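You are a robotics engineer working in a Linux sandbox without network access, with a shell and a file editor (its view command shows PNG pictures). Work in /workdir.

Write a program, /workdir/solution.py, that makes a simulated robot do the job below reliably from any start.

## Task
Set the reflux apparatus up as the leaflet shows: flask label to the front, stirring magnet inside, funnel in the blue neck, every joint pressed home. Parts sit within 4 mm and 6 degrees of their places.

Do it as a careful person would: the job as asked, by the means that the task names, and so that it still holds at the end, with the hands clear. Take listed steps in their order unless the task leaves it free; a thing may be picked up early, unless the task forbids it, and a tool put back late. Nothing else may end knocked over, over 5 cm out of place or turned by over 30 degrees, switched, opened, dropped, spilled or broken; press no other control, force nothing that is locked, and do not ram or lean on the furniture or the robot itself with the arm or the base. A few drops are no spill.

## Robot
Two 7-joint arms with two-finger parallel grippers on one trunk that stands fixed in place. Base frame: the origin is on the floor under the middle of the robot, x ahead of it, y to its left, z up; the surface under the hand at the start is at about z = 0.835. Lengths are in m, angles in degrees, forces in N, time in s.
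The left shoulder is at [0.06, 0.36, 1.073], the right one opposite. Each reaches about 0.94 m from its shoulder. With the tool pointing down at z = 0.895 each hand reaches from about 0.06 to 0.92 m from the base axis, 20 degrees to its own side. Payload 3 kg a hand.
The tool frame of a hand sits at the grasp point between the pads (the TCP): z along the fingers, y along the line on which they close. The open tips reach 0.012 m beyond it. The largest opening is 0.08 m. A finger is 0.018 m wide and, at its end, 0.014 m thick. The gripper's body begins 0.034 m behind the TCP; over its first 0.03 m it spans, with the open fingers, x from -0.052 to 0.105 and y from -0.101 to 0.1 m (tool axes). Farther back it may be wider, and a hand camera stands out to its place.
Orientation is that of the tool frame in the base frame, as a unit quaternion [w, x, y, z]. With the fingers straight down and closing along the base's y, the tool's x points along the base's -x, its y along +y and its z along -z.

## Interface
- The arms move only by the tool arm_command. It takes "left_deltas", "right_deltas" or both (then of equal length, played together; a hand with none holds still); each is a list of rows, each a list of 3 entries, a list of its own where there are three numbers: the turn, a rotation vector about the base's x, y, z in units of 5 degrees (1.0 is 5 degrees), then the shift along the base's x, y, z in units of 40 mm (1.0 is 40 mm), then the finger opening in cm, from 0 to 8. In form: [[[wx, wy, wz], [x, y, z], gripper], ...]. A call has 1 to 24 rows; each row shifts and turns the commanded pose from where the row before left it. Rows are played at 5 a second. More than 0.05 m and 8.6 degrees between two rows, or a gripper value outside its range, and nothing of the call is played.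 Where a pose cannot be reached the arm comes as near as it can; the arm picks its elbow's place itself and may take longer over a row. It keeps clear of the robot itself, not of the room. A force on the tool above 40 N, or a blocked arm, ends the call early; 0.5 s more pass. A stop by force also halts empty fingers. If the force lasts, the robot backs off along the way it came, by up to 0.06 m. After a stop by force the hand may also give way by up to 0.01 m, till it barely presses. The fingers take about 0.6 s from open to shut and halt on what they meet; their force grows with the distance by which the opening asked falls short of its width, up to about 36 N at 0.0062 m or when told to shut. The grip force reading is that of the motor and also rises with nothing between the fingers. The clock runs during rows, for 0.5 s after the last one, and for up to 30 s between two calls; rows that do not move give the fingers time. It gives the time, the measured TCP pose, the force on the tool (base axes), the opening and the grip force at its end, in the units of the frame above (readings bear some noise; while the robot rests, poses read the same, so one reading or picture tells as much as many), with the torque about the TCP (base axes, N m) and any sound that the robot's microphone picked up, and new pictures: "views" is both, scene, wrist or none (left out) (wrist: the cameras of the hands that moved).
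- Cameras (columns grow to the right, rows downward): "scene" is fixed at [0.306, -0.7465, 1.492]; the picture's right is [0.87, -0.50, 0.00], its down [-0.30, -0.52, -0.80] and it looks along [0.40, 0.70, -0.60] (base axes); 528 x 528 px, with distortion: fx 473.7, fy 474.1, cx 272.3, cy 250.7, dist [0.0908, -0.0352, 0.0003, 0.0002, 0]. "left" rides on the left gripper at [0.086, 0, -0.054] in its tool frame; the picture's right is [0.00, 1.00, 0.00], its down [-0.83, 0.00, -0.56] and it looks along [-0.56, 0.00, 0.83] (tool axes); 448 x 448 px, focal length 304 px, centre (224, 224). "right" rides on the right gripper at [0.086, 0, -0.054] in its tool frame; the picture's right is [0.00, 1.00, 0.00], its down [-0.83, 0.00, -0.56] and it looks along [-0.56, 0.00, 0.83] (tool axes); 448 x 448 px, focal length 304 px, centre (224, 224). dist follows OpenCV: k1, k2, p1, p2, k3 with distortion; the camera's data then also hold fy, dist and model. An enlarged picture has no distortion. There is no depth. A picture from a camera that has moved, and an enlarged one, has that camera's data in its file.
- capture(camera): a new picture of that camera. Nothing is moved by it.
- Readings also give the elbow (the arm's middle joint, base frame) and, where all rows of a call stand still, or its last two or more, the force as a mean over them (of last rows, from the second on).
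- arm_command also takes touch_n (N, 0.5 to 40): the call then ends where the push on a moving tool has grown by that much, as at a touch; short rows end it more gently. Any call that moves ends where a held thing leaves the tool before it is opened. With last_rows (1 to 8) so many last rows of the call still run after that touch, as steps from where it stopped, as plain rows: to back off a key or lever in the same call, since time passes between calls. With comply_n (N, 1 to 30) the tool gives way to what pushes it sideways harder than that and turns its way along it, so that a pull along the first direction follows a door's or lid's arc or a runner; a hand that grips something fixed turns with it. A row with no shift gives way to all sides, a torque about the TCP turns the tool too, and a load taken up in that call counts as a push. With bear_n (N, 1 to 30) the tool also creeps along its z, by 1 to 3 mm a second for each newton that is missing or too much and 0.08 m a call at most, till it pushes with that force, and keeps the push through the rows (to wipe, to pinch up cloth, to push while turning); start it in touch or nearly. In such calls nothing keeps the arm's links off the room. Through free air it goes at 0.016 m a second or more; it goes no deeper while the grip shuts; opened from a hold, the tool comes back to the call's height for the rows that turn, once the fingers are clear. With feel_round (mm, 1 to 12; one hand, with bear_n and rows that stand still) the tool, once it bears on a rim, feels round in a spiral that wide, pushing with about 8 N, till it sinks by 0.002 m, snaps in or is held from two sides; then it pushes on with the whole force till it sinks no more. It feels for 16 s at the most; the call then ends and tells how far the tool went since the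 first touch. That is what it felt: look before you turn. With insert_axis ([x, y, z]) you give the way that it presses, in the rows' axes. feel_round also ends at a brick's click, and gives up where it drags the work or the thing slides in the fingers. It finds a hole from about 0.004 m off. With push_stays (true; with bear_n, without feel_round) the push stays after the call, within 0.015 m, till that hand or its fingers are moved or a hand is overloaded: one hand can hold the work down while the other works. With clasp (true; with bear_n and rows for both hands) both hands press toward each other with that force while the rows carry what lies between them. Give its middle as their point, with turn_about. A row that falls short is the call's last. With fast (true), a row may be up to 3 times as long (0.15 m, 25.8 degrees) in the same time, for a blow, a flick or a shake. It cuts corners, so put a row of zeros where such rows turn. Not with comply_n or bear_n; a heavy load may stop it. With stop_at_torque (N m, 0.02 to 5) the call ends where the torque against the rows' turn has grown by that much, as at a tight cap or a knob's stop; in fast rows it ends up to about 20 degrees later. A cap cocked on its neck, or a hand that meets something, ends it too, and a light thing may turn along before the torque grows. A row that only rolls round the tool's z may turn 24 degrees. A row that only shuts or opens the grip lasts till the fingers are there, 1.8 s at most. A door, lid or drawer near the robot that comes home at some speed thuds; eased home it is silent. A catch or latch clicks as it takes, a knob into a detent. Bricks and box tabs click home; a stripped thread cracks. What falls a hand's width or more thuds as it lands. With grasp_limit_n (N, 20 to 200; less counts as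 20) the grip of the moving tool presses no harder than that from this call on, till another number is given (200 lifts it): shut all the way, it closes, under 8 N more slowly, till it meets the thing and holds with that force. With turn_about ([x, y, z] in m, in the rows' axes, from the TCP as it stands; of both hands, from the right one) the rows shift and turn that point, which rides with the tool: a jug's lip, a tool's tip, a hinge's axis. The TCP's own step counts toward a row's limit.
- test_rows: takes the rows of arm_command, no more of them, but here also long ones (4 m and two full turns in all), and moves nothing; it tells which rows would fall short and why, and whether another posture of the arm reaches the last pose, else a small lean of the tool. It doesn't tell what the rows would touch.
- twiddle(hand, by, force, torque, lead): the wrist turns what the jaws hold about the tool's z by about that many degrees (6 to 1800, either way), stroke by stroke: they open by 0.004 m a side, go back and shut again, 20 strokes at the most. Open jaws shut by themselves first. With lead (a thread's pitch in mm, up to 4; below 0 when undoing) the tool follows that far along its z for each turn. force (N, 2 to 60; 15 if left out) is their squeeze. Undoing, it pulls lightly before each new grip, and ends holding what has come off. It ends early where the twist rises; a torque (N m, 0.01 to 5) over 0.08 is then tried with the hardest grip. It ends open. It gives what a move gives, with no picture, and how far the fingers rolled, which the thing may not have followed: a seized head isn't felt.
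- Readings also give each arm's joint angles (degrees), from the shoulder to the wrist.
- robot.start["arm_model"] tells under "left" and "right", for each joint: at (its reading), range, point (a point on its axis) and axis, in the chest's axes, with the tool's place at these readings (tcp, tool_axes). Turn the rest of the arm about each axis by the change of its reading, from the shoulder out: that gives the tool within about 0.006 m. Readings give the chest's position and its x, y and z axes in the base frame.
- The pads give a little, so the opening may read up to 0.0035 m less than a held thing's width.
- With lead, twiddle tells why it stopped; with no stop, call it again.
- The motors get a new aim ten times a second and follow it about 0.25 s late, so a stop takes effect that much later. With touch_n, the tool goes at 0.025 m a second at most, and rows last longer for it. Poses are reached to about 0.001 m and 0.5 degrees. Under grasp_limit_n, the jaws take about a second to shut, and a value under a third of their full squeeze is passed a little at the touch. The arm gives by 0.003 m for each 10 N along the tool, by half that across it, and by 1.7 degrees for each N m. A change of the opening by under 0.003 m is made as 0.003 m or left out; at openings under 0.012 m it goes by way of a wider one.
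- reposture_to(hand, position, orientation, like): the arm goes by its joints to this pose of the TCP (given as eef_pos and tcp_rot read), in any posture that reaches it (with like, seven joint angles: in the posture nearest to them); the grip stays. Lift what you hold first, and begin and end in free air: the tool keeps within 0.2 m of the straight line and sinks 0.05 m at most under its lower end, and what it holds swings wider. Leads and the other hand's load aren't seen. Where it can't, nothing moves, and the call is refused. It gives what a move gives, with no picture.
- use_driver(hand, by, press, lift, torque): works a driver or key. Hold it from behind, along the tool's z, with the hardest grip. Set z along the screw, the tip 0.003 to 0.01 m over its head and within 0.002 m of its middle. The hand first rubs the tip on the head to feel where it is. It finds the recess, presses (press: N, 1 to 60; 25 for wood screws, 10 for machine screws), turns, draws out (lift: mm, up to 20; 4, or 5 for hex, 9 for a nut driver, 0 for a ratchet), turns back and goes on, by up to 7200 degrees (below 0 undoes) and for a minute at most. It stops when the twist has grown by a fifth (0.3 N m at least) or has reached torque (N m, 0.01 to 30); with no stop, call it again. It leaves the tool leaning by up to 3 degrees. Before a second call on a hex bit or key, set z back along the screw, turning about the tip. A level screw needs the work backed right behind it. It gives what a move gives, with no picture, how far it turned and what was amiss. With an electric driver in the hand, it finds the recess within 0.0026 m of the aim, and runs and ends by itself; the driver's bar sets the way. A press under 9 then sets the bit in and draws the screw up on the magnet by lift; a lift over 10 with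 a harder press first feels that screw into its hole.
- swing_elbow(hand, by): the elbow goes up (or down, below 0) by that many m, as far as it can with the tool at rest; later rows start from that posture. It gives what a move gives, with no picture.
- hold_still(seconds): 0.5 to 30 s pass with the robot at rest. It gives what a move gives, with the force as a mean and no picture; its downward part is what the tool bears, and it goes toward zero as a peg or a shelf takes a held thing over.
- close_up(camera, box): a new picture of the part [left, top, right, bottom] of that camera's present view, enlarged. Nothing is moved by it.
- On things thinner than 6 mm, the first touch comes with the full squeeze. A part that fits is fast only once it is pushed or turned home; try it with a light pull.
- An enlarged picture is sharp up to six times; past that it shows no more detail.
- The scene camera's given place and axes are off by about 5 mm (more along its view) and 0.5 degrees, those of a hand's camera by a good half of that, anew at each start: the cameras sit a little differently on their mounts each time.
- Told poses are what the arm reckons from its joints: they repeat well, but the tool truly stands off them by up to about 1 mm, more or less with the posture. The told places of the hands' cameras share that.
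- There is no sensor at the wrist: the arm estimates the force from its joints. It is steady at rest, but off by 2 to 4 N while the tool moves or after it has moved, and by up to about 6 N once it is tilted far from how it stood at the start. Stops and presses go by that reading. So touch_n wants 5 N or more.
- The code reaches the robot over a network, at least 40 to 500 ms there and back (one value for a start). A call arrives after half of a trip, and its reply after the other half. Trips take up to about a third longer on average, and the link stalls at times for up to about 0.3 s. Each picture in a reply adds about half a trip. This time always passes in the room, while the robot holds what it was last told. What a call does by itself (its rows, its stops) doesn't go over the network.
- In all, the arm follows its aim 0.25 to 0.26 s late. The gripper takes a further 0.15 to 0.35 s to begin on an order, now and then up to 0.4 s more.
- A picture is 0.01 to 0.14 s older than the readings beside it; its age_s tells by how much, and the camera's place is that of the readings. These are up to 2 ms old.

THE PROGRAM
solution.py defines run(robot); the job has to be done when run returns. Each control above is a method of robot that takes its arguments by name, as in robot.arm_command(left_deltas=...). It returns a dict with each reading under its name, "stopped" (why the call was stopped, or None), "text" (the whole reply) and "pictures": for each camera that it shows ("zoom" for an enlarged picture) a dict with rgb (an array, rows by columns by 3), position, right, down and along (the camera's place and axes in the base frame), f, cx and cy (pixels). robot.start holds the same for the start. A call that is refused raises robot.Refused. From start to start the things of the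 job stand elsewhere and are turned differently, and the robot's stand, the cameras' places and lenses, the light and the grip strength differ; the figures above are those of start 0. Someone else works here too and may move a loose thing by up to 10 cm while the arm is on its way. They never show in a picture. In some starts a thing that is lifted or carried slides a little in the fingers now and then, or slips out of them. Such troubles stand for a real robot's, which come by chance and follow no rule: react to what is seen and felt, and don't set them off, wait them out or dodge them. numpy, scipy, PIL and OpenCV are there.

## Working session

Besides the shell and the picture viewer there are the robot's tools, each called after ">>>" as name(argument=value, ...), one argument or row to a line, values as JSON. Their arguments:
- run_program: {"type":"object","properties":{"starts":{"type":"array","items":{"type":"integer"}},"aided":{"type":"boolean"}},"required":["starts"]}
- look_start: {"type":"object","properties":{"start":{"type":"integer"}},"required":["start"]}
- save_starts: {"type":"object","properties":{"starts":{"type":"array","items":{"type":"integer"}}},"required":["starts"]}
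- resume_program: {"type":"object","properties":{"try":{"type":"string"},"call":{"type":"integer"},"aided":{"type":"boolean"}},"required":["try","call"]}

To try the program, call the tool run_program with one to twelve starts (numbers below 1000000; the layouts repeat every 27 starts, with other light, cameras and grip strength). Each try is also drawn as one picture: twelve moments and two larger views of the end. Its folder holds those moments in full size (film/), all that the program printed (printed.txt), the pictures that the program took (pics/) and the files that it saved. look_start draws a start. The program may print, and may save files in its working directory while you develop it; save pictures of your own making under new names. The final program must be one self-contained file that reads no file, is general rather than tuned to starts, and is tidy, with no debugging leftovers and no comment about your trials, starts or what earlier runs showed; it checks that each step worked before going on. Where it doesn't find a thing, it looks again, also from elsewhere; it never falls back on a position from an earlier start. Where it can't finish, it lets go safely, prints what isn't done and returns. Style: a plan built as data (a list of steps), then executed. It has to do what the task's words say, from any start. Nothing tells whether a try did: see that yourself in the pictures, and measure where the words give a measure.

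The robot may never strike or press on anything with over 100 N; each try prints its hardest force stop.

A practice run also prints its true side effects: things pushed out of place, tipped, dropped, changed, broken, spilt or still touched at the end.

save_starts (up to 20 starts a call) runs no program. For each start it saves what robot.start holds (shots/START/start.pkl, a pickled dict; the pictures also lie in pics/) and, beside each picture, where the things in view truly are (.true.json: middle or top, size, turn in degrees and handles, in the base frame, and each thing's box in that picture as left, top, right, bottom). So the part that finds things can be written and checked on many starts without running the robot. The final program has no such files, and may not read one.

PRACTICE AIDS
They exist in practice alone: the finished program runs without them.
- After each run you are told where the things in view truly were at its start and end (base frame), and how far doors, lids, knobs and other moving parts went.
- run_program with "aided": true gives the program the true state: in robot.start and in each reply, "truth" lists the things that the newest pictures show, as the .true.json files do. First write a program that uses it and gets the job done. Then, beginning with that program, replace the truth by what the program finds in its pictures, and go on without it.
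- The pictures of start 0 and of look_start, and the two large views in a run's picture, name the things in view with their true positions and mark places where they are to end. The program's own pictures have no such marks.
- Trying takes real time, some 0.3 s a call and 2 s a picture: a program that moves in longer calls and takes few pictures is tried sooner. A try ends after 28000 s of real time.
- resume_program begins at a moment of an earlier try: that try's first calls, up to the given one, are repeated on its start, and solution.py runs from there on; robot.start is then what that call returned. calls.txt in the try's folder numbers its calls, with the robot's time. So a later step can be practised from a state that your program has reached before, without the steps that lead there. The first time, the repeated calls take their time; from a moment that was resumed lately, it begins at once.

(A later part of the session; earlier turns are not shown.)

```bash
cd /workdir && cat src/d_find*
```

```text
# ---------------------------------------------------------------- finding things

# Each hue's direction (degrees) in the plane of log(r/g) and log(g/b), its tolerance, and how vivid it is at least.
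HUES = {RED: (5, 16, 0.45), ORANGE: (47, 16, 0.2), YELLOW: (85, 14, 0.27), GREEN: (148, 25, 0.45), BLUE: (238, 28, 0.35)}
LIGHT = GLASS


def ramp(values, low, high):
    return np.clip((values - low) / (high - low), 0, 1)


def smooth_level(grey, mask):
    """The smooth brightness of a face, fitted past what lies on it."""
    v, u = np.nonzero(mask)
    x, y = (u - u.mean()) / 100, (v - v.mean()) / 100
    terms = np.stack([x ** i * y ** j for i in range(4) for j in range(4 - i)], 1)
    values, level = grey[mask], np.full(len(u), np.median(grey[mask]))
    for width in (25, 12, 6):
        weight = 1 / (1 + ((values - level) / width) ** 4)
        normal = (terms.T * weight) @ terms + np.diag([0.0] + [1e-3 * len(u)] * 9)
        level = terms @ np.linalg.solve(normal, terms.T @ (weight * values))
    return level


class Tints:
    """For each pixel of a view, how much it speaks for (+1) or against (-1) each material; 0 where it cannot tell."""

    def __init__(self, view, known):
        self.view, n = view, view.size
        rgb = cv2.GaussianBlur(view.rgb.astype(np.float32), (0, 0), 0.7)
        grey = rgb.mean(2)
        plain = (np.ptp(rgb, axis=2) < 0.4 * grey) & (grey > 70) & (rgb.max(2) < 250)
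        if plain.sum() > 500:
            rgb /= np.median(rgb[plain] / grey[plain, None], 0)
        red, green, blue = np.moveaxis(np.log(rgb + 12), 2, 0)
        hue, vivid = np.degrees(np.arctan2(green - blue, red - green)), np.hypot(green - blue, red - green)
        self.rays = view.rays(np.stack(np.meshgrid(*[np.arange(1, n, 2.0)] * 2), -1))
        self.depth = np.full(self.rays.shape[:2], 9.0)
        ground = cv2.resize(self.trace_room(known), (n, n), interpolation=cv2.INTER_NEAREST)
        floor = cv2.morphologyEx(cv2.blur(grey, (3, 3)), cv2.MORPH_OPEN, np.ones((n // 10,) * 2))
        excess = grey - cv2.blur(np.minimum(floor, 75), (15, 15))
        light, white = ramp(excess, 22, 52), ramp(excess, 40, 100)
        tells = (ground > 0) & (cv2.erode(ground, np.ones((5, 5))) == cv2.dilate(ground, np.ones((5, 5))))
        for face in np.unique(ground[tells & (ground > 1)]):
            on = tells & (ground == face)
            level = smooth_level(grey, on)
            white[on] = np.where(level > 240, 0.5, 0.15 + 0.85 * ramp(grey[on] - level, 5, 20))
            light[on] = np.maximum(white[on], 0.25 + 0.25 * ramp(level - grey[on], 8, 20))
        self.maps = np.zeros((n, n, STEEL + 1), np.float16)
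        hued = np.zeros((n, n), np.float32)
        for material, (angle, tolerance, least) in HUES.items():
            like = ramp(abs(wrap(hue - angle)), 1.4 * tolerance, tolerance) * ramp(vivid, 0.7 * least, 1.1 * least)
            like *= ramp(rgb.max(2), 45, 60)
            self.maps[..., material] = np.maximum(2 * like - 1, light * 0.5 - 1) * (ground > 0)
            hued = np.maximum(hued, like)
        self.maps[..., WHITE] = ((2 * white - 1) * (1 - hued) - 0.3 * hued) * tells
        self.maps[..., LIGHT] = ((2 * light - 1) * (1 - hued) - 0.3 * hued) * tells
        self.maps[..., STEEL] = cv2.dilate(self.maps[..., LIGHT].astype(np.float32), np.ones((3, 3)))
        self.maps[..., NOTHING] = (1 - 2 * np.maximum(light, hued)) * tells
        for shape, T in view.screens:
            self.explain(shape, T)

    def cast(self, shape, T):
        """The distance to a placed shape along the ray of every second pixel."""
        corners = apply(T, list(itertools.product(*np.transpose(shape.bounds))))
        pixels, depth = self.view.project(corners)
        low, high = np.zeros(2, int), np.array(self.depth.shape)
        if depth.min() > 0.02:
            low, high = (np.clip(edge, 0, high).astype(int) for edge in (pixels.min(0) / 2, pixels.max(0) / 2 + 1))
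        window, reach = np.s_[low[1]:high[1], low[0]:high[0]], np.full(self.depth.shape, 9.0)
        rays = self.rays[window]
        if rays.size:
            eye = apply(inverse(T), self.view.eye)
            reach[window] = shape.cast(eye, rays.reshape(-1, 3) @ T[:3, :3])[0].reshape(rays.shape[:2])
        return reach

    def trace_room(self, known):
        """Number the ground behind each pixel: 1 for the counter, from 2 on for the racks' faces, else 0."""
        grounds = np.full(self.depth.shape, not known, np.uint8)
        for name, (shape, T) in known.items():
            if name in PARTS:
                continue
            reach = self.cast(shape, T)
            nearer = reach < self.depth
            self.depth[nearer] = reach[nearer]
            at = apply(inverse(T), self.view.eye + self.rays[nearer] * reach[nearer, None]) / MM
            ground = (name == "counter") * (at[:, 2] > -0.5)
            if name == "racks":
                ground = np.zeros(len(at), int)
                for k, (middle, half, height) in enumerate(RACKS):
                    gap = np.c_[abs(at[:, :2] - middle) - half, at[:, 2] - height]
                    on = (gap < 1).all(1)
                    screw = (gap[:, :2] > -11).all(1) & (gap[:, 2] > -0.5)
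                    ground[on] = np.where(screw, 0, 2 + 3 * k + gap.argmax(1))[on]
                for x, y, radius, _ in RACK_HOLES:
                    ground[np.hypot(at[:, 0] - x, at[:, 1] - y) < radius + 1] = 1
            grounds[nearer] = ground
        return grounds

    def explain(self, shape, T, own=()):
        """Take the pixels that a thing covers out of the search, but for hues that are not its own."""
        reach = self.cast(shape, T)
        self.depth = np.minimum(self.depth, reach)
        covered = cv2.resize((reach < 9).astype(np.uint8), self.maps.shape[:2], interpolation=cv2.INTER_NEAREST)
        covered = cv2.dilate(covered, np.ones((4, 4))) > 0
        self.maps[covered] *= (self.maps[covered] > 0) & [m in HUES and m not in own for m in range(STEEL + 1)]

    def at(self, points, materials):
        pixels, depth = self.view.project(points)
        inside = (depth > 0.03) & (pixels > 0).all(-1) & (pixels < self.view.size).all(-1)
        u, v = np.moveaxis(np.where(inside[..., None], pixels, 0).astype(int), -1, 0)
        reach = np.linalg.norm(points - self.view.eye, axis=-1)
        return self.maps[v, u, materials].astype(np.float32) * (inside & (reach < self.depth[v // 2, u // 2] + 6 * MM))


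@functools.cache
def spine(shape):
    """A few points well inside a shape, and their materials."""
    rows = []
    for cone in shape.cones:
        count = int(round(cone[6] / (6 * MM)))
        rows += [[*(cone[:3] + cone[3:6] * cone[6] * (k + 0.5) / count), cone[9]] for k in range(count)]
    rows = np.array(rows + [[*T[:3, 3], material] for T, _, material in shape.boxes[:1]])
    rows = rows[np.unique(np.linspace(0, len(rows) - 1, 8).astype(int))]
    return rows[:, :3], rows[:, 3].astype(int)


@functools.cache
def probes(shape, count=160):
    """Pairs of points just outside and just inside a shape, with their normals and the materials within."""
    rng, skin = np.random.default_rng(0), shape.skin(0.002)
    points = skin[rng.integers(len(skin), size=4000)] + 4 * MM * unit(rng.standard_normal((4000, 3)))
    points = points[shape.distance(points) > 1.5 * MM]
    normals = unit(np.stack([shape.distance(points + d) - shape.distance(points - d) for d in np.eye(3) * MM], 1))
    surface = points - normals * shape.distance(points)[:, None]
    features, chosen = np.c_[surface / shape.extent, 0.4 * normals], [0]
    gaps = np.full(len(points), np.inf)
    for _ in range(count - 1):
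        gaps = np.minimum(gaps, np.linalg.norm(features - features[chosen[-1]], axis=1))
        chosen.append(gaps.argmax())
    surface, normals = surface[chosen], normals[chosen]
    inner = surface - 2 * MM * normals
    materials = np.array([shape.cast(p + 3 * MM * n, -n[None])[1][0] for p, n in zip(inner, normals)])
    kept = materials != NOTHING
    return (surface + 2.5 * MM * normals)[kept], inner[kept], normals[kept], materials[kept]


class Search:
    """The search for things in a set of views, in a world of things that are known already."""

    def __init__(self, views, world):
        self.views, self.world = views, world
        self.tints = [Tints(view, world.things) for view in views]
        self.rng = np.random.default_rng(1)
        for name in world.things:
            if name in PARTS:
                self.explain(name)

    def explain(self, name):
        shape, T = self.world.things[name]
        own = {*shape.cones[:, 9], *(box[2] for box in shape.boxes), *([BLUE] if name == "block" else [])}
        for tints in self.tints:
            tints.explain(shape, T, own)

    def near(self, point, border=-30):
        """The views that have this point in them, the nearest first."""
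        return sorted((t for t in self.tints if t.view.sees(np.array([point]), border=border, screened=False)[0]),
                      key=lambda t: np.linalg.norm(t.view.eye - point))

    def anchors(self, material, count, region):
        """The places at which the most views show this material; region is None or a point to keep near."""
        points, heights = [np.zeros((0, 3))], np.arange(4, 180, 4) * MM
        for tints in self.tints:
            inner = cv2.distanceTransform((tints.maps[..., material] > 0.4).astype(np.uint8), cv2.DIST_L2, 3)
            v, u = np.nonzero((inner > 1.5) & (inner >= cv2.dilate(inner, np.ones((5, 5)))))
            pick = self.rng.permutation(len(u))[:150]
            rays = tints.view.rays(np.c_[u[pick], v[pick]] + 0.5)
            rays = rays[rays[:, 2] < -0.2]
            line = tints.view.eye + rays[:, None] * ((TABLE + heights - tints.view.eye[2]) / rays[:, 2:])[..., None]
            best = self.agreement(line, material).argmax(1) if len(rays) else []
            points.append(line[np.arange(len(rays)), best])
        points = np.vstack(points)
        if region is not None:
            points = points[np.linalg.norm((points - region)[:, :2], axis=1) < 0.2]
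        score, chosen = self.agreement(points, material), []
        while len(chosen) < count and len(score) and score.max() > 0.25:
            chosen.append(points[score.argmax()])
            score[np.linalg.norm(points - chosen[-1], axis=1) < (12 if material in HUES else 20) * MM] = -1
        return chosen

    def agreement(self, points, material):
        around = np.vstack([np.zeros(3), np.eye(3), -np.eye(3)]) * 3 * MM
        values = np.array([t.at(points[..., None, :] + around[:1 if points.ndim > 2 else 7], material).mean(-1)
                           for t in self.tints])
        return values.sum(0) / ((values != 0).sum(0) + 1.5)

    def score(self, shape, poses):
        """How well the colours in and beside the outline agree with each pose, from -1 to 1."""
        outer, inner, normals, materials = probes(shape)
        outer, inner, normals = apply(poses, outer), apply(poses, inner), normals @ np.swapaxes(poses[:, :3, :3], 1, 2)
        worth = np.where(np.isin(materials, list(HUES)), 2.0, 1.0)
        sums = np.zeros((2, 2, len(poses)))
        for tints in self.near(inner.mean((0, 1)))[:7]:
            facing = dot(normals, unit(tints.view.eye - inner.mean(1))[:, None])
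            for k, (points, kinds, weight) in enumerate(((inner, materials, ramp(facing, -0.3, 0) * (1.1 - facing) * worth),
                                                         (outer, np.zeros_like(materials), ramp(abs(facing), 0.4, 0.1)))):
                n, m = np.nonzero(weight > 0)
                values, weight = tints.at(points[n, m], kinds[m]), (weight / weight.sum(1, keepdims=True))[n, m]
                sums[k] += [np.bincount(n, weight * x, len(poses)) for x in (values, values != 0)]
        sunk = np.maximum(TABLE - inner[..., 2].min(1), 0)
        return [0.6, 0.4] @ (sums[:, 0] / (sums[:, 1] + 0.8)) - sunk / (20 * MM)

    def climb(self, part, T):
        """Random search round a pose."""
        shape = part.shape
        for shift in (5 * MM, 3 * MM, 1.5 * MM):
            spins = self.rng.standard_normal((160, 3)) * min(0.35, 1.5 * shift / shape.extent)
            R = Rotation.from_rotvec(spins).as_matrix() @ T[:3, :3]
            if part.period == 360 and shape.extent < 0.095:
                R[::2] = R[::2] @ turn(EZ, self.rng.uniform(0, 360, 80))
            pivot = shape.middle * EZ
            poses = frame(R, apply(T, pivot) + self.rng.standard_normal((160, 3)) * shift * 0.7 - R @ pivot)
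            poses[0] = T
            score = self.score(shape, poses)
            T = poses[score.argmax()]
        return T, score.max()

    def shortlist(self, shape, poses, place):
        """The numbers of the poses in which the views of a place show most of a shape's core."""
        core, materials = spine(shape)
        centres = apply(poses, core)
        kept = np.flatnonzero(centres[..., 2].min(1) > TABLE)
        rough = sum(t.at(centres[kept], materials).mean(1) for t in self.near(place))
        return kept[np.argsort(-rough)[:300]] if len(kept) and np.ndim(rough) else []

    def shifts(self, name, T):
        """The best rough pose, with its score, of a part that has been moved along the counter from a pose."""
        shape = PARTS[name].shape
        places = grid(-0.13, 0.13, -0.13, 0.13, 0.003 + shape.extent / 30)
        drops = {0, round(TABLE - apply(T, shape.skin(0.005))[:, 2].min(), 2)}
        poses = np.vstack([frame(p=np.c_[places, np.full(len(places), drop)]) @ T for drop in drops])
        poses = poses[self.shortlist(shape, poses, apply(T, shape.middle))]
        score = self.score(shape, poses) if len(poses) else []
        return [(poses[score.argmax()], score.max() + 0.04)] if len(poses) else []

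    def guesses(self, name, last=None):
        """Rough poses of a part with their scores, the best first; last: the pose near which to search."""
        part = PARTS[name]
        found, region = ([], None) if last is None else (self.shifts(name, last), apply(last, part.shape.middle))
        k = np.arange(int(250 + 6000 * part.shape.extent * (name != "flask"))) + 0.5
        z = 1 - 2 * k / len(k)
        ways = np.c_[np.sqrt(1 - z * z) * np.cos(2.4 * k), np.sqrt(1 - z * z) * np.sin(2.4 * k), z]
        resting = np.array([*(turn(EZ, np.arange(0, 360, 6)) @ turn(EY, part.lying[0]) @ EZ), EZ, -EZ])
        turns = np.array([axes_from(way, EZ) for way in [*ways, *resting]])
        bonus = np.r_[np.zeros(len(ways)), np.full(len(resting), 0.04)]
        if part.period == 360:
            rolls = turn(EZ, np.arange(0, 360, 22.5 if name == "flask" else 90))
            turns, bonus = (turns[:, None] @ rolls).reshape(-1, 3, 3), np.repeat(bonus, len(rolls))
            turns, bonus = np.vstack([turns, turn(EZ, np.arange(0, 360, 15))]), np.r_[bonus, np.full(24, 0.04)]
        for material, points in part.anchors:
            bonuses = np.repeat(bonus, len(points))
            for anchor in self.anchors(material, 6 if material in HUES else 24, region):
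                poses = frame(turns[:, None], anchor - points @ np.swapaxes(turns, 1, 2)).reshape(-1, 4, 4)
                kept = self.shortlist(part.shape, poses, anchor)
                if len(kept):
                    score = self.score(part.shape, poses[kept]) + bonuses[kept]
                    for group in (bonuses[kept] > 0, bonuses[kept] == 0):
                        if group.any():
                            found.append((poses[kept][group][score[group].argmax()], score[group].max()))
        found = distinct(part, found, 6 * MM)[:8]
        return distinct(part, [self.climb(part, T) for T, _ in found], 5 * MM)

    def part(self, name, last=None):
        """The best fit of a part, with its merit."""
        part, best = PARTS[name], (Fit(np.eye(4)), 0.0)
        guesses = self.guesses(name, last)
        for T, score in guesses[:5]:
            if score < guesses[0][1] - 0.25:
                break
            views = [t.view for t in self.near(apply(T, part.shape.middle), 10)[:7]]
            for start in variants(name, T):
                fit = fit_part(name, start, views, self.world, 3 * MM)
                if (rest := at_rest(name, fit.pose, self.world)) is not None:
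                    level = fit_resting(name, rest, views, self.world, 1.5 * MM)
                    fit = level if level.quality > fit.quality - (0.2 if name == "magnet" else 0.04) else fit
                merit = 0.5 * (fit.quality + self.score(part.shape, fit.pose[None])[0]) - self.world.misfit(name, fit.pose)
                if merit > best[1]:
                    best, witnesses = (fit, merit), views
        if best[1] > 0:
            return best_roll(name, best[0], lambda start: refit(name, start, witnesses, self.world, 1.5 * MM)), best[1]
        return best

    def upright(self, shape, points, materials, places, yaws):
        """The place and the yaw on the counter at which points of an upright thing meet their materials best."""
        def score(poses):
            values = np.array([t.at(apply(poses, points), materials) for t in self.tints])
            return (values.sum(0) / ((values != 0).sum(0) + 1)).mean(1)
        poses = frame(p=np.c_[places, np.full(len(places), TABLE)])
        poses = poses[np.argsort(-score(poses @ frame(turn(EZ, np.median(yaws)))))[:8]]
        poses = (poses[:, None] @ frame(turn(EZ, yaws))).reshape(-1, 4, 4)
        T = poses[score(poses).argmax()]
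        views = [t.view for t in self.tints]
        others = list(self.world.things.values())
        fit = fit_pose(shape, T, views, [6 * MM, 6 * MM, 0.3 * MM], [0.02, 0.02, np.ptp(yaws[:2]) / 2 + 0.05],
                       others, step=shape.extent / 25)
        return fit_pose(shape, fit.pose, views, [2 * MM, 2 * MM, 0.3 * MM], [0.02, 0.02, np.ptp(yaws[:2]) / 4 + 0.05],
                        others, step=shape.extent / 25)

    def racks(self):
        points = [(x + a * i + 7 * i * out, y + b * j, height) for (x, y), (a, b), height in RACKS
                  for i in (-1, 1) for j in np.linspace(-0.6, 0.6, 3) for out in (-1, 1)]
        points += [(x + a * i, y + b * j + 7 * j * out, height) for (x, y), (a, b), height in RACKS
                   for i in (-0.5, 0.5) for j in (-1, 1) for out in (-1, 1)]
        return self.upright(FURNITURE["racks"], np.array(points) * MM, np.tile([LIGHT, NOTHING], len(points) // 2),
                            grid(0.5, 0.78, -0.6, -0.1, 0.008), np.zeros(2))

    def leaflet(self):
        corners, room = LEAFLET.marks[:, :3], self.world.things["racks"][1][:3, 3]
        across, up = unit(corners[1] - corners[0]), unit(corners[3] - corners[0])
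        points = [corners[0] + across * d + up * 0.012 * out for d in np.linspace(0.03, 0.39, 6) for out in (1, -1)]
        points += [corner + up * d + across * 0.012 * out * side for corner, side in zip(corners, (1, -1))
                   for d in (0.015, 0.035, 0.06) for out in (1, -1)]
        return self.upright(LEAFLET, np.array(points), np.tile([LIGHT, NOTHING], len(points) // 2),
                            room[:2] + grid(0.25, 0.48, -0.05, 0.4, 0.008), np.arange(-12, 13, 3.0))

    def block(self):
        spokes = turn(EZ, np.arange(0, 360, 30)) @ EX
        well = np.array([57.9, 52.2, 37]) + np.vstack([np.zeros(3), spokes[::2] * 7])
        points = np.vstack([spokes * 62 + (0, 0, 35.5), spokes * 76 + (0, 0, 35.5), well]) * MM
        room = self.world.things["racks"][1][:3, 3]
        fit = self.upright(PARTS["block"].shape, points, np.repeat([LIGHT, NOTHING, LIGHT], [12, 12, 7]),
                           room[:2] + grid(-0.08, 0.46, -0.2, 0.72, 0.007), np.arange(0, 360, 5.0))
        return fit, fit.quality


def grid(x0, x1, y0, y1, step):
    return np.stack(np.meshgrid(np.arange(x0, x1, step), np.arange(y0, y1, step)), -1).reshape(-1, 2)


def alike(part, A, B, within):
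    """Whether two poses put both ends of a part's axis in the same places."""
    ends = np.array(part.shape.bounds) * EZ
    return np.linalg.norm(apply(A, ends) - apply(B, ends), axis=1).max() < within


def distinct(part, scored, within):
    """Scored poses, the best first, without those that are like a better one."""
    kept = []
    for T, score in sorted(scored, key=lambda pair: -pair[1]):
        if not any(alike(part, T, other, within) for other, _ in kept):
            kept.append((T, score))
    return kept


def better(fit, rivals, margin):
    """A fit, or the best of its rivals if that beats it by the margin."""
    return max([fit, *rivals], key=lambda other: other.quality + margin * (other is fit))


def best_roll(name, fit, fit_from):
    """A fit, or a better one that is turned about the part's axis; all round, if the fit is weak."""
    if PARTS[name].period == 360 and name != "block":
        for rolls in (range(30, 331, 15) if name != "flask" and fit.quality < 0.55 else (), (-18, -12, -6, 6, 12, 18)):
            fit = better(fit, [fit_from(fit.pose @ frame(turn(EZ, roll))) for roll in rolls], 0.03)
    return fit


def variants(name, T):
    """A pose, and those that look much like it from afar."""
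    turns = [np.eye(3), *[turn(EX, 180)] * (name in ("adaptor", "sleeve", "condenser"))]
    if name == "sleeve":
        up = axes_from(EZ, T[2, :3])
        turns += [up @ turn(axis, angle) for axis in (EX, EY) for angle in (90, -90)]
    middle = PARTS[name].shape.middle * EZ
    return [T @ frame(R, middle - R @ middle) for R in turns]


def at_rest(name, T, world):
    """The pose near this one in which the part lies or stands level on what is under it, if there is one."""
    part = PARTS[name]
    tilt, middle = angle_between(T[:3, 2], EZ), apply(T, part.shape.middle * EZ)
    level = min((0, *part.lying, 180), key=lambda t: abs(t - tilt))
    if abs(level - tilt) > (45 if name == "magnet" else np.degrees(2.5 * MM / part.shape.extent)):
        return None
    T = turned_about(T, turn(np.cross(EZ, T[:3, 2] + 1e-9), level - tilt), middle)
    foot = apply(T, part.shape.skin(0.005))[:, 2].min() - world.pose("racks")[2, 3]
    drop = min((foot - height * MM for height in (0, *(rack[2] for rack in RACKS))), key=abs)
    return shifted(T, -drop * EZ) if abs(drop) < 3 * MM else None


def roll_error(name, tilt):
    """How far (degrees) to search a part's turn about its own axis, where its axis is known to this tilt."""
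    return {0: 0.01, 45: 12, 60: 12, 360: tilt * (1 if name in ("flask", "block") else 2.5)}[PARTS[name].period]


def screens_for(name, world):
    return [thing for other, thing in world.things.items() if other not in (name, "counter", "shelf")]


def fit_part(name, T, views, world, shift, tilt=None):
    """Fit a part near a pose, free in all directions."""
    shape = PARTS[name].shape
    tilt = tilt or min(1.3 * np.degrees(shift / shape.extent), 14)
    return fit_pose(shape, T, views, shift, [tilt, tilt, roll_error(name, tilt)], screens_for(name, world),
                    T[:3, :3], shape.middle * EZ)


def fit_resting(name, T, views, world, shift):
    """Fit a part that keeps its height and its tilt."""
    shape, axes = PARTS[name].shape, axes_from(T[:3, 2], EZ)
    tilt, upward = min(1.3 * np.degrees(shift / shape.extent), 12), axes[2] ** 2
    tilts = 0.2 * min(tilt, 4) + upward * tilt
    tilts[2] = roll_error(name, tilt)
    return fit_pose(shape, T, views, 0.5 * MM + (1 - upward) * shift, tilts, screens_for(name, world),
                    axes, shape.middle * EZ)


def fit_upright(name, T, views, others, shift):
    """Fit a part of the tower, which stays upright."""
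    part = PARTS[name]
    yaw = 0.01 if name not in ("block", "flask") else 0.5 * shift / MM
    return fit_pose(part.shape, T, views, [shift, shift, 0.3 * shift], [0.01, 0.01, yaw], others, pivot=np.zeros(3))


def refit(name, T, views, world, shift):
    """Fit a part near a pose; if it lies level there, it is taken to stay so."""
    if name == "block":
        return fit_upright(name, T, views, screens_for(name, world), shift)
    rest = at_rest(name, T, world)
    return fit_part(name, T, views, world, shift) if rest is None else fit_resting(name, rest, views, world, shift)
```

```bash
cd /workdir && cat src/c_fit* src/b_parts*
```

```text
# ---------------------------------------------------------------- pictures and pose fitting

class Lens:
    """How a hand's camera truly sits: its turn from the told axes, and the TCP's place in its own axes."""

    def __init__(self, turn=np.eye(3), tcp=inverse(MOUNT)[:3, 3]):
        self.turn, self.tcp = turn, tcp

    def pose(self, told_axes, tcp):
        R = told_axes @ self.turn
        return frame(R, tcp - R @ self.tcp)


class View:
    """A picture with its camera's pose, and the placed shapes (the hands) that may hide things in it."""

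    def __init__(self, picture, tcp=np.zeros(3), lens=Lens(), screens=()):
        u, _, w = np.linalg.svd(np.stack([picture["right"], picture["down"], picture["along"]], 1))
        self.told_axes, self.told_eye, self.tcp = u @ w, np.array(picture["position"]), tcp
        self.pose = lens.pose(self.told_axes, tcp)
        self.rgb = np.asarray(picture["rgb"])
        self.size = self.rgb.shape[0]
        self.f, self.centre = picture["f"], np.array([picture["cx"], picture["cy"]])
        self.screens = list(screens)

    @property
    def eye(self):
        return self.pose[:3, 3]

    def project(self, points):
        """Pixel coordinates and depth."""
        q = (np.asarray(points) - self.eye) @ self.pose[:3, :3]
        return q[..., :2] / np.maximum(q[..., 2:], 1e-3) * self.f + self.centre, q[..., 2]

    def rays(self, pixels):
        xy = (np.asarray(pixels, float) - self.centre) / self.f
        return unit(np.concatenate([xy, np.ones_like(xy[..., :1])], -1)) @ self.pose[:3, :3].T

    def tones(self, pixels, blur):
        """The blurred picture, its bright end compressed, at a two-dimensional array of pixel coordinates."""
        low = np.clip(pixels.min((0, 1)) - 3 * blur - 2, 0, self.size - 2).astype(int)
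        high = np.clip(pixels.max((0, 1)) + 3 * blur + 3, low + 2, self.size).astype(int)
        image = cv2.GaussianBlur(compress(self.rgb[low[1]:high[1], low[0]:high[0]]), (0, 0), max(blur, 0.6))
        at = (pixels - low - 0.5).astype(np.float32)
        return cv2.remap(image, at[..., 0], at[..., 1], cv2.INTER_LINEAR, borderMode=cv2.BORDER_REPLICATE)

    def sees(self, points, others=(), border=3, screened=True):
        """Which points lie in the picture and are hidden by none of the placed shapes."""
        pixels, depth = self.project(points)
        seen = (depth > 0.02) & (pixels > border).all(1) & (pixels < self.size - border).all(1)
        rays, reach = unit(points - self.eye), np.linalg.norm(points - self.eye, axis=1)
        for shape, T in [*(self.screens if screened else ()), *others]:
            to_shape = apply(T, shape.middle) - self.eye
            along = rays @ to_shape
            near = seen & (to_shape @ to_shape - along ** 2 < shape.extent ** 2) & (along - shape.extent < reach)
            if near.any():
                seen[near] = shape.cast(apply(inverse(T), self.eye), rays[near] @ T[:3, :3])[0] > reach[near] - 0.5 * MM
        return seen


def compress(rgb):
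    return np.sqrt((np.asarray(rgb, np.float32) + 8) / 263)


def changed_share(before, after):
    """The share of a view's middle that looks different in a second view from the same place."""
    first, second = (cv2.GaussianBlur(compress(view.rgb).mean(2), (0, 0), 4) for view in (before, after))
    change, border = second - first, before.size // 8
    return np.mean(abs(change - np.median(change))[border:-border, border:-border] > 0.025)


def visible_edges(shape, T, view, step, others):
    """Edge points of a placed shape: place, pixel, pixel normal and the materials on both sides."""
    eye = apply(inverse(T), view.eye)
    points, tangents = shape.outline(eye, step)
    count = len(points)
    extra, marks = shape.marked(eye, step)
    points = np.vstack([points, extra])
    tangents = np.vstack([tangents, unit(marks[:, 3:6] - marks[:, :3])])
    rays, reach = unit(points - eye), np.linalg.norm(points - eye, axis=1)
    across = np.cross(rays, tangents)
    sunk = np.repeat([1.5 * MM, 3.5 * MM], [count, len(extra)])
    keep = (np.linalg.norm(across, axis=1) > 0.25) & (shape.cast(eye, rays, 0.1 * MM)[0] > reach - sunk)
    across = unit(across)
    ahead, behind = (shape.cast(eye, unit(points[:count] + sign * 0.2 * MM * across[:count] - eye))[1]
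                     for sign in (1, -1))
    inward = (across[count:] * marks[:, 9:12]).sum(1) > 0
    ahead = np.r_[ahead, np.where(inward, marks[:, 12], marks[:, 13])].astype(int)
    behind = np.r_[behind, np.where(inward, marks[:, 13], marks[:, 12])].astype(int)
    keep &= ahead != behind
    points, tangents, across = apply(T, points[keep]), tangents[keep] @ T[:3, :3].T, across[keep] @ T[:3, :3].T
    seen = view.sees(points + across * MM, others) & view.sees(points - across * MM, others)
    points, tangents, across = points[seen], tangents[seen], across[seen]
    pixels = view.project(points)[0]
    normals = unit(view.project(points + tangents * 0.1 * MM)[0] - pixels)[:, ::-1] * [1, -1]
    normals *= np.sign((normals * (view.project(points + across * 0.1 * MM)[0] - pixels)).sum(1))[:, None]
    return points, pixels, normals, ahead[keep][seen], behind[keep][seen]


class EdgeProfiles:
    """Edge strength across every model edge of every view, as a function of a small change of pose."""

    BINS = 24

    def __init__(self, shape, T, views, centre, reach, step, others):
        motions, strengths, pitches, view_of = [np.zeros((0, 6))], [np.zeros((0, 2 * self.BINS + 1))], [], []
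        for k, view in enumerate(views):
            points, pixels, normals, ahead, behind = visible_edges(shape, T, view, step, others)
            if len(points) == 0:
                continue
            depth = view.project(points)[1]
            metres = np.median(depth) / view.f
            pitch = max(0.5, reach / metres / self.BINS)
            offsets = np.arange(-self.BINS - 1, self.BINS + 2) * pitch
            grid = pixels[:, None] + normals[:, None] * offsets[:, None]
            along = (normals[:, ::-1] * [1, -1])[:, None] * max(1.0, 0.3 * step / metres)
            blur = max(0.5, 0.7 * pitch)
            tones = view.tones(np.vstack([grid - along, grid, grid + along]), blur).reshape(3, len(grid), -1, 3).mean(0)
            slope = (tones[:, 2:] - tones[:, :-2]) / (2 * pitch) * np.hypot(blur, 0.8) * 2.5
            size = np.linalg.norm(slope, axis=2)
            expected = unit(compress(COLOURS[ahead]) - compress(COLOURS[behind]))
            agree = np.maximum((slope * expected[:, None]).sum(2) / (size + 1e-6), 0)
            unsure = np.where((ahead == NOTHING) | (behind == NOTHING), 0.4, 0.1)[:, None]
            strengths.append(size * (unsure + (1 - unsure) * agree ** 2))
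            xy = (pixels - view.centre) / view.f
            push = np.c_[normals, -(normals * xy).sum(1)] @ view.pose[:3, :3].T * (view.f / depth / pitch)[:, None]
            motions.append(np.c_[push, np.cross(points - centre, push)])
            pitches += [pitch * metres] * len(points)
            view_of += [k] * len(points)
        self.motion, self.raw = np.vstack(motions), np.vstack(strengths)
        self.strength = self.raw ** 2 / (self.raw ** 2 + 0.12 ** 2)
        self.pitch, self.view_of = np.array(pitches), np.array(view_of, int)

    def search(self, mean, root, rng):
        """The change of pose, drawn from a Gaussian and then narrowed, that meets the most edges."""
        rows = np.arange(len(self.motion))[::1 + len(self.motion) // 500]
        centre, spread = np.zeros(6), np.eye(6)
        for width in (2.5, 2.0, 1.5, 1.0):
            table = ndimage.gaussian_filter1d(self.strength[rows], width, axis=1)
            table[:, [0, -1]] = table.mean()
            draws = centre + rng.standard_normal((1500, 6)) @ spread.T
            bins = np.clip(np.rint((mean + draws @ root.T) @ self.motion[rows].T) + self.BINS, 0, 2 * self.BINS)
            score = table[np.arange(len(rows)), bins.astype(int)].mean(1) - 0.002 * (draws ** 2).sum(1)
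            best = draws[np.argsort(-score)[:25]]
            centre, spread = best[:5].mean(0), np.linalg.cholesky(np.cov(best.T) + 0.002 * np.eye(6))
        return mean + root @ best[0]

    def settle(self, change, mean, information, width):
        """Robust least squares onto the nearest strong edges; gives the change and its information."""
        low, mid, high = self.raw[:, :-2], self.raw[:, 1:-1], self.raw[:, 2:]
        peaks = np.where((mid > low) & (mid >= high), self.strength[:, 1:-1] * np.sqrt(mid), 0)
        places = np.arange(1 - self.BINS, self.BINS) + np.clip(
            0.5 * (high - low) / np.maximum(2 * mid - low - high, 1e-9), -0.5, 0.5)
        worth = min(1.0, 40 * len(set(self.view_of)) / len(self.motion))
        for sigma in np.geomspace(width, max(width / 3, 0.2 * MM), 8):
            bins = np.maximum(sigma / self.pitch, 1.2)
            gap = places - (self.motion @ change)[:, None]
            pull = peaks * np.exp(-0.5 * (gap / bins[:, None]) ** 2)
            total = pull.sum(1) + 1e-9
            weight = worth * total / (total + 0.1) / bins ** 2
            normal = (self.motion * weight[:, None]).T @ self.motion + information
            change = change + np.linalg.solve(normal, self.motion.T @ (weight * (pull * gap).sum(1) / total)
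                                              + information @ (mean - change))
        return change, normal

    def support(self, change):
        """For each edge point, how strong an edge lies on it."""
        gap = abs(np.arange(-self.BINS, self.BINS + 1) - (self.motion @ change)[:, None])
        return (self.strength * (gap <= np.maximum(0.5 * MM / self.pitch, 1.6)[:, None])).max(1)


class Fit:
    """A fitted pose, the share of its edges that the views show, and how loosely they fix it (m)."""

    def __init__(self, pose, quality=0.0, by_view=(), looseness=1.0):
        self.pose, self.quality, self.by_view, self.looseness = pose, quality, by_view, looseness


def fit_pose(shape, T, views, shift=3 * MM, tilt=5.0, others=(), axes=np.eye(3), pivot=None, step=None):
    """Refine a pose from the edges in the views.

    shift (m) and tilt (degrees) are the expected errors along and about the given axes, at the pivot.
    """
    pivot = shape.middle if pivot is None else np.asarray(pivot, float)
    extent = shape.extent + np.linalg.norm(pivot - shape.middle)
    step = step or float(np.clip(extent / 20, 1 * MM, 3 * MM))
    shift, tilt = np.ones(3) * shift, np.ones(3) * np.radians(tilt)
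    root = np.zeros((6, 6))
    root[:3, :3], root[3:, 3:] = axes * shift, axes * tilt
    information = np.linalg.inv(root @ root.T)
    wide = max(2.0 * np.hypot(shift.max(), 0.7 * extent * np.median(tilt)), 2 * MM)
    first, rng, result = T, np.random.default_rng(0), Fit(T)
    for stage, reach in enumerate((wide, max(wide / 3, 2 * MM), 1.5 * MM)):
        centre = apply(T, pivot)
        mean = np.r_[apply(first, pivot) - centre, rotvec(first[:3, :3] @ T[:3, :3].T)]
        edges = EdgeProfiles(shape, T, views, centre, reach, step, others)
        if len(edges.motion) < 12:
            return Fit(T)
        change = edges.search(mean, root, rng) if stage == 0 else np.zeros(6)
        change, normal = edges.settle(change, mean, information, reach / (8, 4, 4)[stage])
        T = shifted(turned_about(T, Rotation.from_rotvec(change[3:]).as_matrix(), centre), change[:3])
        support = edges.support(change)
        by_view = [support[edges.view_of == k].mean() if (edges.view_of == k).sum() >= 8 else np.nan
                   for k in range(len(views))]
        result = Fit(T, support.mean(), by_view, np.sqrt(np.linalg.eigvalsh(np.linalg.inv(normal)[:3, :3])[-1]))
    return result


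# ---------------------------------------------------------------- camera calibration

def find_tcp(views, close_ups, opening):
    """The TCP's place in a camera's axes, from the lines that show on the fingers."""
    lines, half = Shape(), opening / MM / 2
    for side, (start, end, face, inward, *materials) in itertools.product((1, -1), FINGER_LINES):
        lines.mark(*(np.add(point, (0, half, 0)) * (1, side, 1) for point in (start, end)), face,
                   np.multiply(inward, (1, side, 1)), *materials)
    lines.bounds = -np.array([9, half + 10, 8]) * MM, np.array([9, half + 10, 8]) * MM
    told = np.mean([(view.tcp - view.told_eye) @ view.told_axes for view in views], 0)
    views, close_ups = [[copy.copy(view) for view in group] for group in (views[:3], close_ups)]
    for view in views + close_ups:
        view.pose, view.screens = np.eye(4), []
    fits = []
    for start in (told, Lens().tcp, *(Lens().tcp + 3 * MM * np.vstack([np.eye(3), -np.eye(3)]))):
        T = fit_pose(lines, frame(MOUNT[:3, :3].T, start), views + close_ups, 1.8 * MM, 0.2, pivot=np.zeros(3), step=0.5 * MM).pose
        fits.append(fit_pose(lines, T, close_ups, 0.6 * MM, 0.2, pivot=np.zeros(3), step=0.5 * MM))
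    return max(fits, key=lambda fit: fit.quality).pose[:3, 3]


def matched_rays(views):
    """Rays (camera axes) of the features that two views share, with the numbers of the views."""
    sift, features, matches = cv2.SIFT_create(2000, contrastThreshold=0.01, enable_precise_upscale=True), [], []
    for view in views:
        mask = np.full((view.size,) * 2, 255, np.uint8)
        mask[290:, :130] = mask[290:, 318:] = 0
        points, marks = sift.detectAndCompute((compress(view.rgb).mean(2) * 250).astype(np.uint8), mask)
        small = [k for k, point in enumerate(points) if point.size < 12]
        features.append((view.rays(np.reshape([points[k].pt for k in small], (-1, 2)) + 0.5),
                         marks[small] if small else None))
    for i, j in itertools.combinations(range(len(views)), 2):
        if min(len(features[i][0]), len(features[j][0])) < 10:
            continue
        pairs = [(a.queryIdx, a.trainIdx) for a, b in cv2.BFMatcher().knnMatch(features[i][1], features[j][1], k=2)
                 if a.distance < 0.8 * b.distance]
        a, b = (features[k][0][column] for k, column in zip((i, j), np.reshape(pairs, (-1, 2)).astype(int).T))
        normal, base = np.cross(a, b), views[j].eye - views[i].eye
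        reach = np.array([dot(np.cross(base, ray), normal) / (dot(normal, normal) + 1e-12) for ray in (b, a)])
        good = (abs(unit(normal) @ base) < 0.012) & (reach > 0.15).all(0) & (reach < 0.9).all(0)
        matches += [(i, j, u @ views[i].pose[:3, :3], v @ views[j].pose[:3, :3], r)
                    for u, v, r in zip(a[good], b[good], np.hypot(*reach)[good])]
    return [np.array(column) for column in zip(*matches)]


def find_turns(views, lenses):
    """The turn of each hand's camera that makes the rays to common features meet; views: (hand, view)."""
    hands = np.array([HANDS.index(hand) for hand, _ in views])
    told, tcps = (np.array([getattr(view, key) for _, view in views]) for key in ("told_axes", "tcp"))
    offsets = np.array([lenses[hand].tcp for hand, _ in views])
    i, j, a, b, reach = matched_rays([view for _, view in views])

    def misses(x, scale):
        R = told @ Rotation.from_rotvec(x[:6].reshape(2, 3)[hands] * 1e-3).as_matrix()
        eyes = tcps - (R @ offsets[..., None])[..., 0] + (hands[:, None] - 0.5) * x[6:] * MM
        normal = unit(np.cross((R[i] @ a[..., None])[..., 0], (R[j] @ b[..., None])[..., 0]))
        miss = dot(normal, eyes[j] - eyes[i]) / reach * 304 / scale
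        return np.r_[np.sign(miss) * np.sqrt(np.log1p(miss * miss)) * scale / 0.4, x[:6] / 5, x[6:]]

    x = np.zeros(9)
    for scale in (3, 1, 0.5):
        x = least_squares(misses, x, args=(scale,)).x
    return dict(zip(HANDS, Rotation.from_rotvec(x[:6].reshape(2, 3) * 1e-3).as_matrix()))


# ---------------------------------------------------------------- the parts, the room and the hands

class Part:
    """A part of the apparatus. Its z axis points up and its x axis to the front when it is in place.

    host, seat: the part that takes it and its origin there; dip: how far it goes in;
    period: the turn after which it looks the same (0 for round); lying: the tilts of its axis on the counter;
    grips: (point, radius) of the round places to take it by; spare: more such places, good only for moving it;
    anchors: (material, points) to search from; pointer: a point just over what shows the part's turn.
    """

    def __init__(self, shape, host=None, seat=(0, 0, 0), dip=21, period=0, lying=(90,), grips=(), spare=(), anchors=(),
                 pointer=None):
        self.shape, self.host, self.period, self.lying = shape, host, period, lying
        self.pointer = pointer and np.multiply(pointer, MM)
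        self.seat, self.dip = frame(p=np.multiply(seat, MM)), dip * MM
        self.grips, self.spare = ([(np.multiply(point, MM), radius * MM) for point, radius in places]
                                  for places in (grips, spare))
        self.anchors = [(material, np.reshape(points, (-1, 3)) * MM) for material, points in anchors]


def on_axis(radius, *heights):
    return [((0, 0, z), radius) for z in heights]


def small_cone(material):
    return 0, 21, 5.8, 7.0, material


def with_socket(shape, top, base=(0, 0)):
    return shape.ring((*base, top), 7.3, GLASS, WHITE)


def block_shape():
    shape = Shape().lathe([(0, 34.5, 68, 68, NOTHING), (34.5, 35.5, 68, 68, WHITE)]).ring((0, 0, 35.5), 50.2, GREY, WHITE)
    shape.lathe([(0, 36, 11.2, 11.2, NOTHING), (36, 37, 11.2, 11.2, WHITE)], (57.9, 52.2, 0))
    for angle in (45, 135, 225, 315):
        shape.box((52, -6.5, 35), (54, 6.5, 58), NOTHING, turn(EZ, angle))
    return shape.bore([(7, 18, 29, 41.4), (18, 28, 41.4, 47.5), (28, 36, 47.5, 50.3), (36, 80, 50.3, 50.3)])


def flask_shape():
    arc = np.radians(np.linspace(-56.8, 73, 12))
    z, r = 43.5 + 52 * np.sin(arc), 52 * np.cos(arc)
    shape = Shape().lathe([(z[k], z[k + 1], r[k], r[k + 1], GLASS) for k in range(11)])
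    shape.lathe([(93, 106, 15, 15, GLASS), (106, 135.5, 15, 15, WHITE)]).ring((0, 0, 135.5), 13.0, GLASS, WHITE)
    for y, band in ((-38, BLUE), (38, RED)):
        shape.lathe([(70, 98.5, 9.9, 9.9, GLASS), (98.5, 105.7, 9.9, 9.9, WHITE), (105.7, 119.7, 10.1, 10.1, band),
                     (119.7, 122.7, 9.9, 9.9, WHITE)], (0, y, 0))
        with_socket(shape, 122.7, (0, y))
    return shape


def funnel_shape():
    shape = Shape().lathe([small_cone(WHITE), (21, 24, 9.3, 9.3, GLASS), (24, 28, 9.3, 5, GLASS), (28, 49, 5, 5, GLASS),
                           (49, 62, 5, 15, GLASS), (62, 107, 15, 15, GLASS), (107, 115, 15, 10, GLASS),
                           (115, 139, 10, 10, WHITE)])
    shape.lathe([(-12, 12, 4.5, 4.5, WHITE)], (0, 0, 38.5), EX)
    return with_socket(shape.box((12, -10, 36.2), (20, 10, 40.8), BLUE), 139)


def condenser_shape():
    shape = Shape().lathe([(0, 26.5, 10.4, 11.75, WHITE), (26.5, 29, 14.3, 14.3, GLASS), (29, 34, 14.3, 8.7, GLASS),
                           (34, 40, 8.7, 8.7, GLASS), (40, 48, 8.7, 14.9, GLASS), (48, 135, 14.9, 14.9, GLASS),
                           (135, 143, 14.9, 10, GLASS), (143, 167, 10, 10, WHITE)])
    for z in (58.6, 124.5):
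        shape.lathe([(14, 32.7, 3.7, 3.7, WHITE)], (0, 0, z), -EX)
    return with_socket(shape, 167)


def stopper_shape():
    shape = Shape().lathe([small_cone(BLUE)])
    for angle in (22.5, 67.5, 112.5, 157.5):
        shape.box((-11.1, -4.6, 21), (11.1, 4.6, 35), BLUE, turn(EZ, angle))
    return shape


def thermometer_shape():
    shape = Shape().lathe([(0, 3, 1.3, 3, RED), (3, 7.5, 3, 3.1, RED), (7.5, 171.5, 3.2, 3.2, YELLOW),
                           (171.5, 173, 3.2, 1.5, GLASS)])
    for angle in (30, 90, 150):
        shape.box((-6, -3.46, 128), (6, 3.46, 139.5), YELLOW, turn(EZ, angle))
    return shape


def sleeve_shape():
    shape = Shape().lathe([(0, 18.4, 10.2, 10.2, RED)])
    return shape.ring((0, 0, 16.3), 3.5, BLACK, RED).ring((0, 0, 0), 6.9, BLACK, RED, -EZ)


def drying_tube_shape():
    return with_socket(Shape().lathe([
        (0, 20.5, 5.8, 7, WHITE), (20.5, 23.5, 9.5, 9.5, GLASS), (23.5, 27, 9.5, 5, GLASS), (27, 33.5, 5, 12, GLASS),
        (33.5, 61, 11.8, 11.8, ORANGE), (61, 67, 12, 10, GLASS), (67, 91, 10.1, 10.1, WHITE)]), 91)


def bung_shape():
    return Shape().lathe([small_cone(GREEN), (21, 34, 10.5, 10.5, GREEN), (34, 35, 10.5, 9.5, GREEN), (35, 43, 3, 3, WHITE)])


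def adaptor_shape():
    shape = Shape().lathe([small_cone(WHITE), (21, 39, 10.3, 10.3, WHITE), (39, 47, 6.6, 6.6, WHITE)])
    return shape.ring((0, 0, 47), 3.6, GLASS, WHITE)


def dial_shape():
    shape = Shape().lathe([(0, 3, 0.5, 2, STEEL), (3, 80, 2, 2, STEEL), (80, 83, 3, 16, STEEL), (83, 94, 16, 16, STEEL)])
    return shape.ring((0, 0, 94), 14.5, WHITE, STEEL)


def magnet_shape():
    return Shape().lathe([(-9.4, -7.2, 3, 5.2, WHITE), (-7.2, 7.2, 5.2, 5.2, WHITE), (7.2, 9.4, 5.2, 3, WHITE)])


def along(*heights):
    return np.outer(heights, EZ)


# In the order of the search: what is easiest to tell comes first.
PARTS = {
    "block": Part(block_shape(), period=360),
    "flask": Part(flask_shape(), "block", (0, 0, 8), 36, 360, (92,),
                  grips=on_axis(15, 124, 130) + [((0, y, 112), 10) for y in (-38, 38)],
                  anchors=[(RED, (0, 38, 113)), (BLUE, (0, -38, 113))]),
    "drying tube": Part(drying_tube_shape(), "condenser", (0, 0, 146),
                        grips=on_axis(12, 48) + on_axis(10, 81), spare=on_axis(6.4, 9), anchors=[(ORANGE, along(47))]),
    "thermometer": Part(thermometer_shape(), "sleeve", (0, 0, -109.6), 128, 60, (92,),
                        grips=on_axis(3.2, 153, 161), spare=on_axis(3.2, 45, 75, 105),
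                        anchors=[(YELLOW, along(*range(44, 170, 10)))]),
    "bung": Part(bung_shape(), "drying tube", (0, 0, 70), lying=(77, 90),
                 grips=on_axis(10.5, 28, 31.5, 35), spare=on_axis(6.4, 9), anchors=[(GREEN, along(26))]),
    "stopper": Part(stopper_shape(), "funnel", (0, 0, 118), period=45, lying=(73, 90),
                    grips=on_axis(11.6, 28, 31.5, 35), spare=on_axis(6.4, 9), anchors=[(BLUE, along(26))]),
    "sleeve": Part(sleeve_shape(), "adaptor", (0, 0, 39), 8, grips=on_axis(10.2, 10, 13.5), anchors=[(RED, along(9))]),
    "condenser": Part(condenser_shape(), "flask", (0, 0, 109), 26.5, 360,
                      grips=on_axis(14.9, 77, 92, 107) + on_axis(10, 157), spare=on_axis(11.1, 13),
                      anchors=[(GLASS, along(*range(10, 160, 12)))], pointer=(-27, 0, 63)),
    "funnel": Part(funnel_shape(), "flask", (0, -38, 101.3), period=360,
                   grips=on_axis(15, 75, 95) + on_axis(10, 129), spare=on_axis(6.4, 9),
                   anchors=[(GLASS, along(*range(58, 135, 10))), (BLUE, (16, 0, 38.5))], pointer=(16, 0, 42)),
    "adaptor": Part(adaptor_shape(), "flask", (0, 38, 101.3),
                    grips=on_axis(10.3, 31.5, 35), spare=on_axis(6.4, 9), anchors=[(WHITE, along(20, 29))]),
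    "dial": Part(dial_shape(), "block", (57.9, 52.2, 4), 33, lying=(92,),
                 grips=on_axis(16, 88.5, 91), spare=on_axis(2, 14, 32, 50, 68), anchors=[(STEEL, along(*range(16, 92, 8)))]),
    "magnet": Part(magnet_shape(), "flask", (0, 0, 148), 0, grips=on_axis(5, 0), anchors=[(WHITE, along(0))]),
}

# The room's frame has its origin on the counter under the middle of the long rack.
RACKS = (((0, 0), (22, 130), 28), ((110, 0), (30, 120), 33), ((110, 590), (70, 22), 50))
RACK_HOLES = ([(0, y, 7.2, 28) for y in (-100, -50, 0, 50, 100)]
              + [(110, -80, 7.2, 33), (110, 0, 12, 33), (110, 80, 7.2, 33), (151, 591, 3.6, 50), (70, 591, 2.4, 50)])
COUNTER_FRONT, COUNTER_END = -87 * MM, -206 * MM


def racks_shape():
    shape = Shape()
    for (x, y), (a, b), height in RACKS:
        shape.box((x - a, y - b, 0), (x + a, y + b, height), NOTHING)
        shape.border(np.array([(x - a, y - b, height), (x + a, y - b, height), (x + a, y + b, height),
                               (x - a, y + b, height)], float), GREY, NOTHING)
    for x, y, radius, height in RACK_HOLES:
        shape.bore([(3, height + 20, radius, radius)], (x, y, 0))
    return shape


def leaflet_shape():
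    lean = turn(EY, 35)
    shape = Shape().box((0, -210, 0), (4, 210, 322), NOTHING, lean, (-95, 0, 3))
    corners = np.array([(0, -210, 0), (0, 210, 0), (0, 210, 322), (0, -210, 322)]) @ lean.T + (-95, 0, 3)
    return shape.border(corners, WHITE, NOTHING, -lean[:, 0])


FURNITURE = {
    "counter": Shape().box((COUNTER_FRONT / MM, COUNTER_END / MM, -835), (600, 1500, 0), NOTHING),
    "racks": racks_shape(),
    "balance": Shape().box((50, 745, 0), (360, 1045, 170), NOTHING),
    "shelf": Shape().box((235, -260, 470), (600, 1500, 560), NOTHING).box((560, -600, 0), (700, 1500, 900), NOTHING),
}
LEAFLET = leaflet_shape()

MOUNT = frame(axes_from([-0.5626, 0, 0.8267], EY), [0.086, 0, -0.054])
PAD, TIP = 3 * MM, 12 * MM
PALM = [((-21, -101, -50), (21, 101, -34)), ((-26, -101, -70), (26, 101, -50)), ((-32, -101, -104), (32, 101, -70)),
        ((-52, -18, -84), (-20, 18, -47)), ((28, -8, -108), (72, 8, -76)), ((-26, -92, -155), (26, 92, -112))]
CAMERA_BOX = ((73, -14, -86), (113, 14, -49))
FINGER = [((-8.7, 0, -6), (8.7, 14.4, 11)), ((-6, 0, 11), (6, 14, 12)), ((-10, 0, -34), (10, 14.4, -6)),
          ((-10.5, 14.4, -34), (10.5, 26.5, -21))]
FINGER_LINES = [((8.5, 9.45, -4), (8.5, 9.45, 8), EX, -EY, BLACK, GREY),
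                ((-7.5, 8.04, -5.65), (7.5, 8.04, -5.65), (0.5, 0, -1), EZ, BLACK, GREY),
                ((8.5, 14.25, -4), (8.5, 14.25, 8), EX, -EY, GREY, NOTHING),
                ((8.5, 0, 9.85), (8.5, 8, 9.85), EX, -EZ, BLACK, NOTHING)]


@functools.cache
def hand_shape(opening_mm, body=True):
    """The gripper in its tool frame, or its fingers alone."""
    shape = Shape()
    for (low, high), side in itertools.product(FINGER, (1, -1)):
        shape.box(np.add(low, (0, opening_mm / 2, 0)) * (1, side, 1),
                  np.add(high, (0, opening_mm / 2, 0)) * (1, side, 1), NOTHING)
    for side in (1, -1):
        shape.box((-10, 0, -19), (10, -10 * side, 0), NOTHING, turn(EX, 35 * side), (0, side * (opening_mm / 2 + 15.7), -5.5))
    if body:
        for low, high in [*PALM, CAMERA_BOX]:
            shape.box(low, high, NOTHING)
        shape.lathe([(-240, -104, 46, 46, NOTHING)])
    return shape
```

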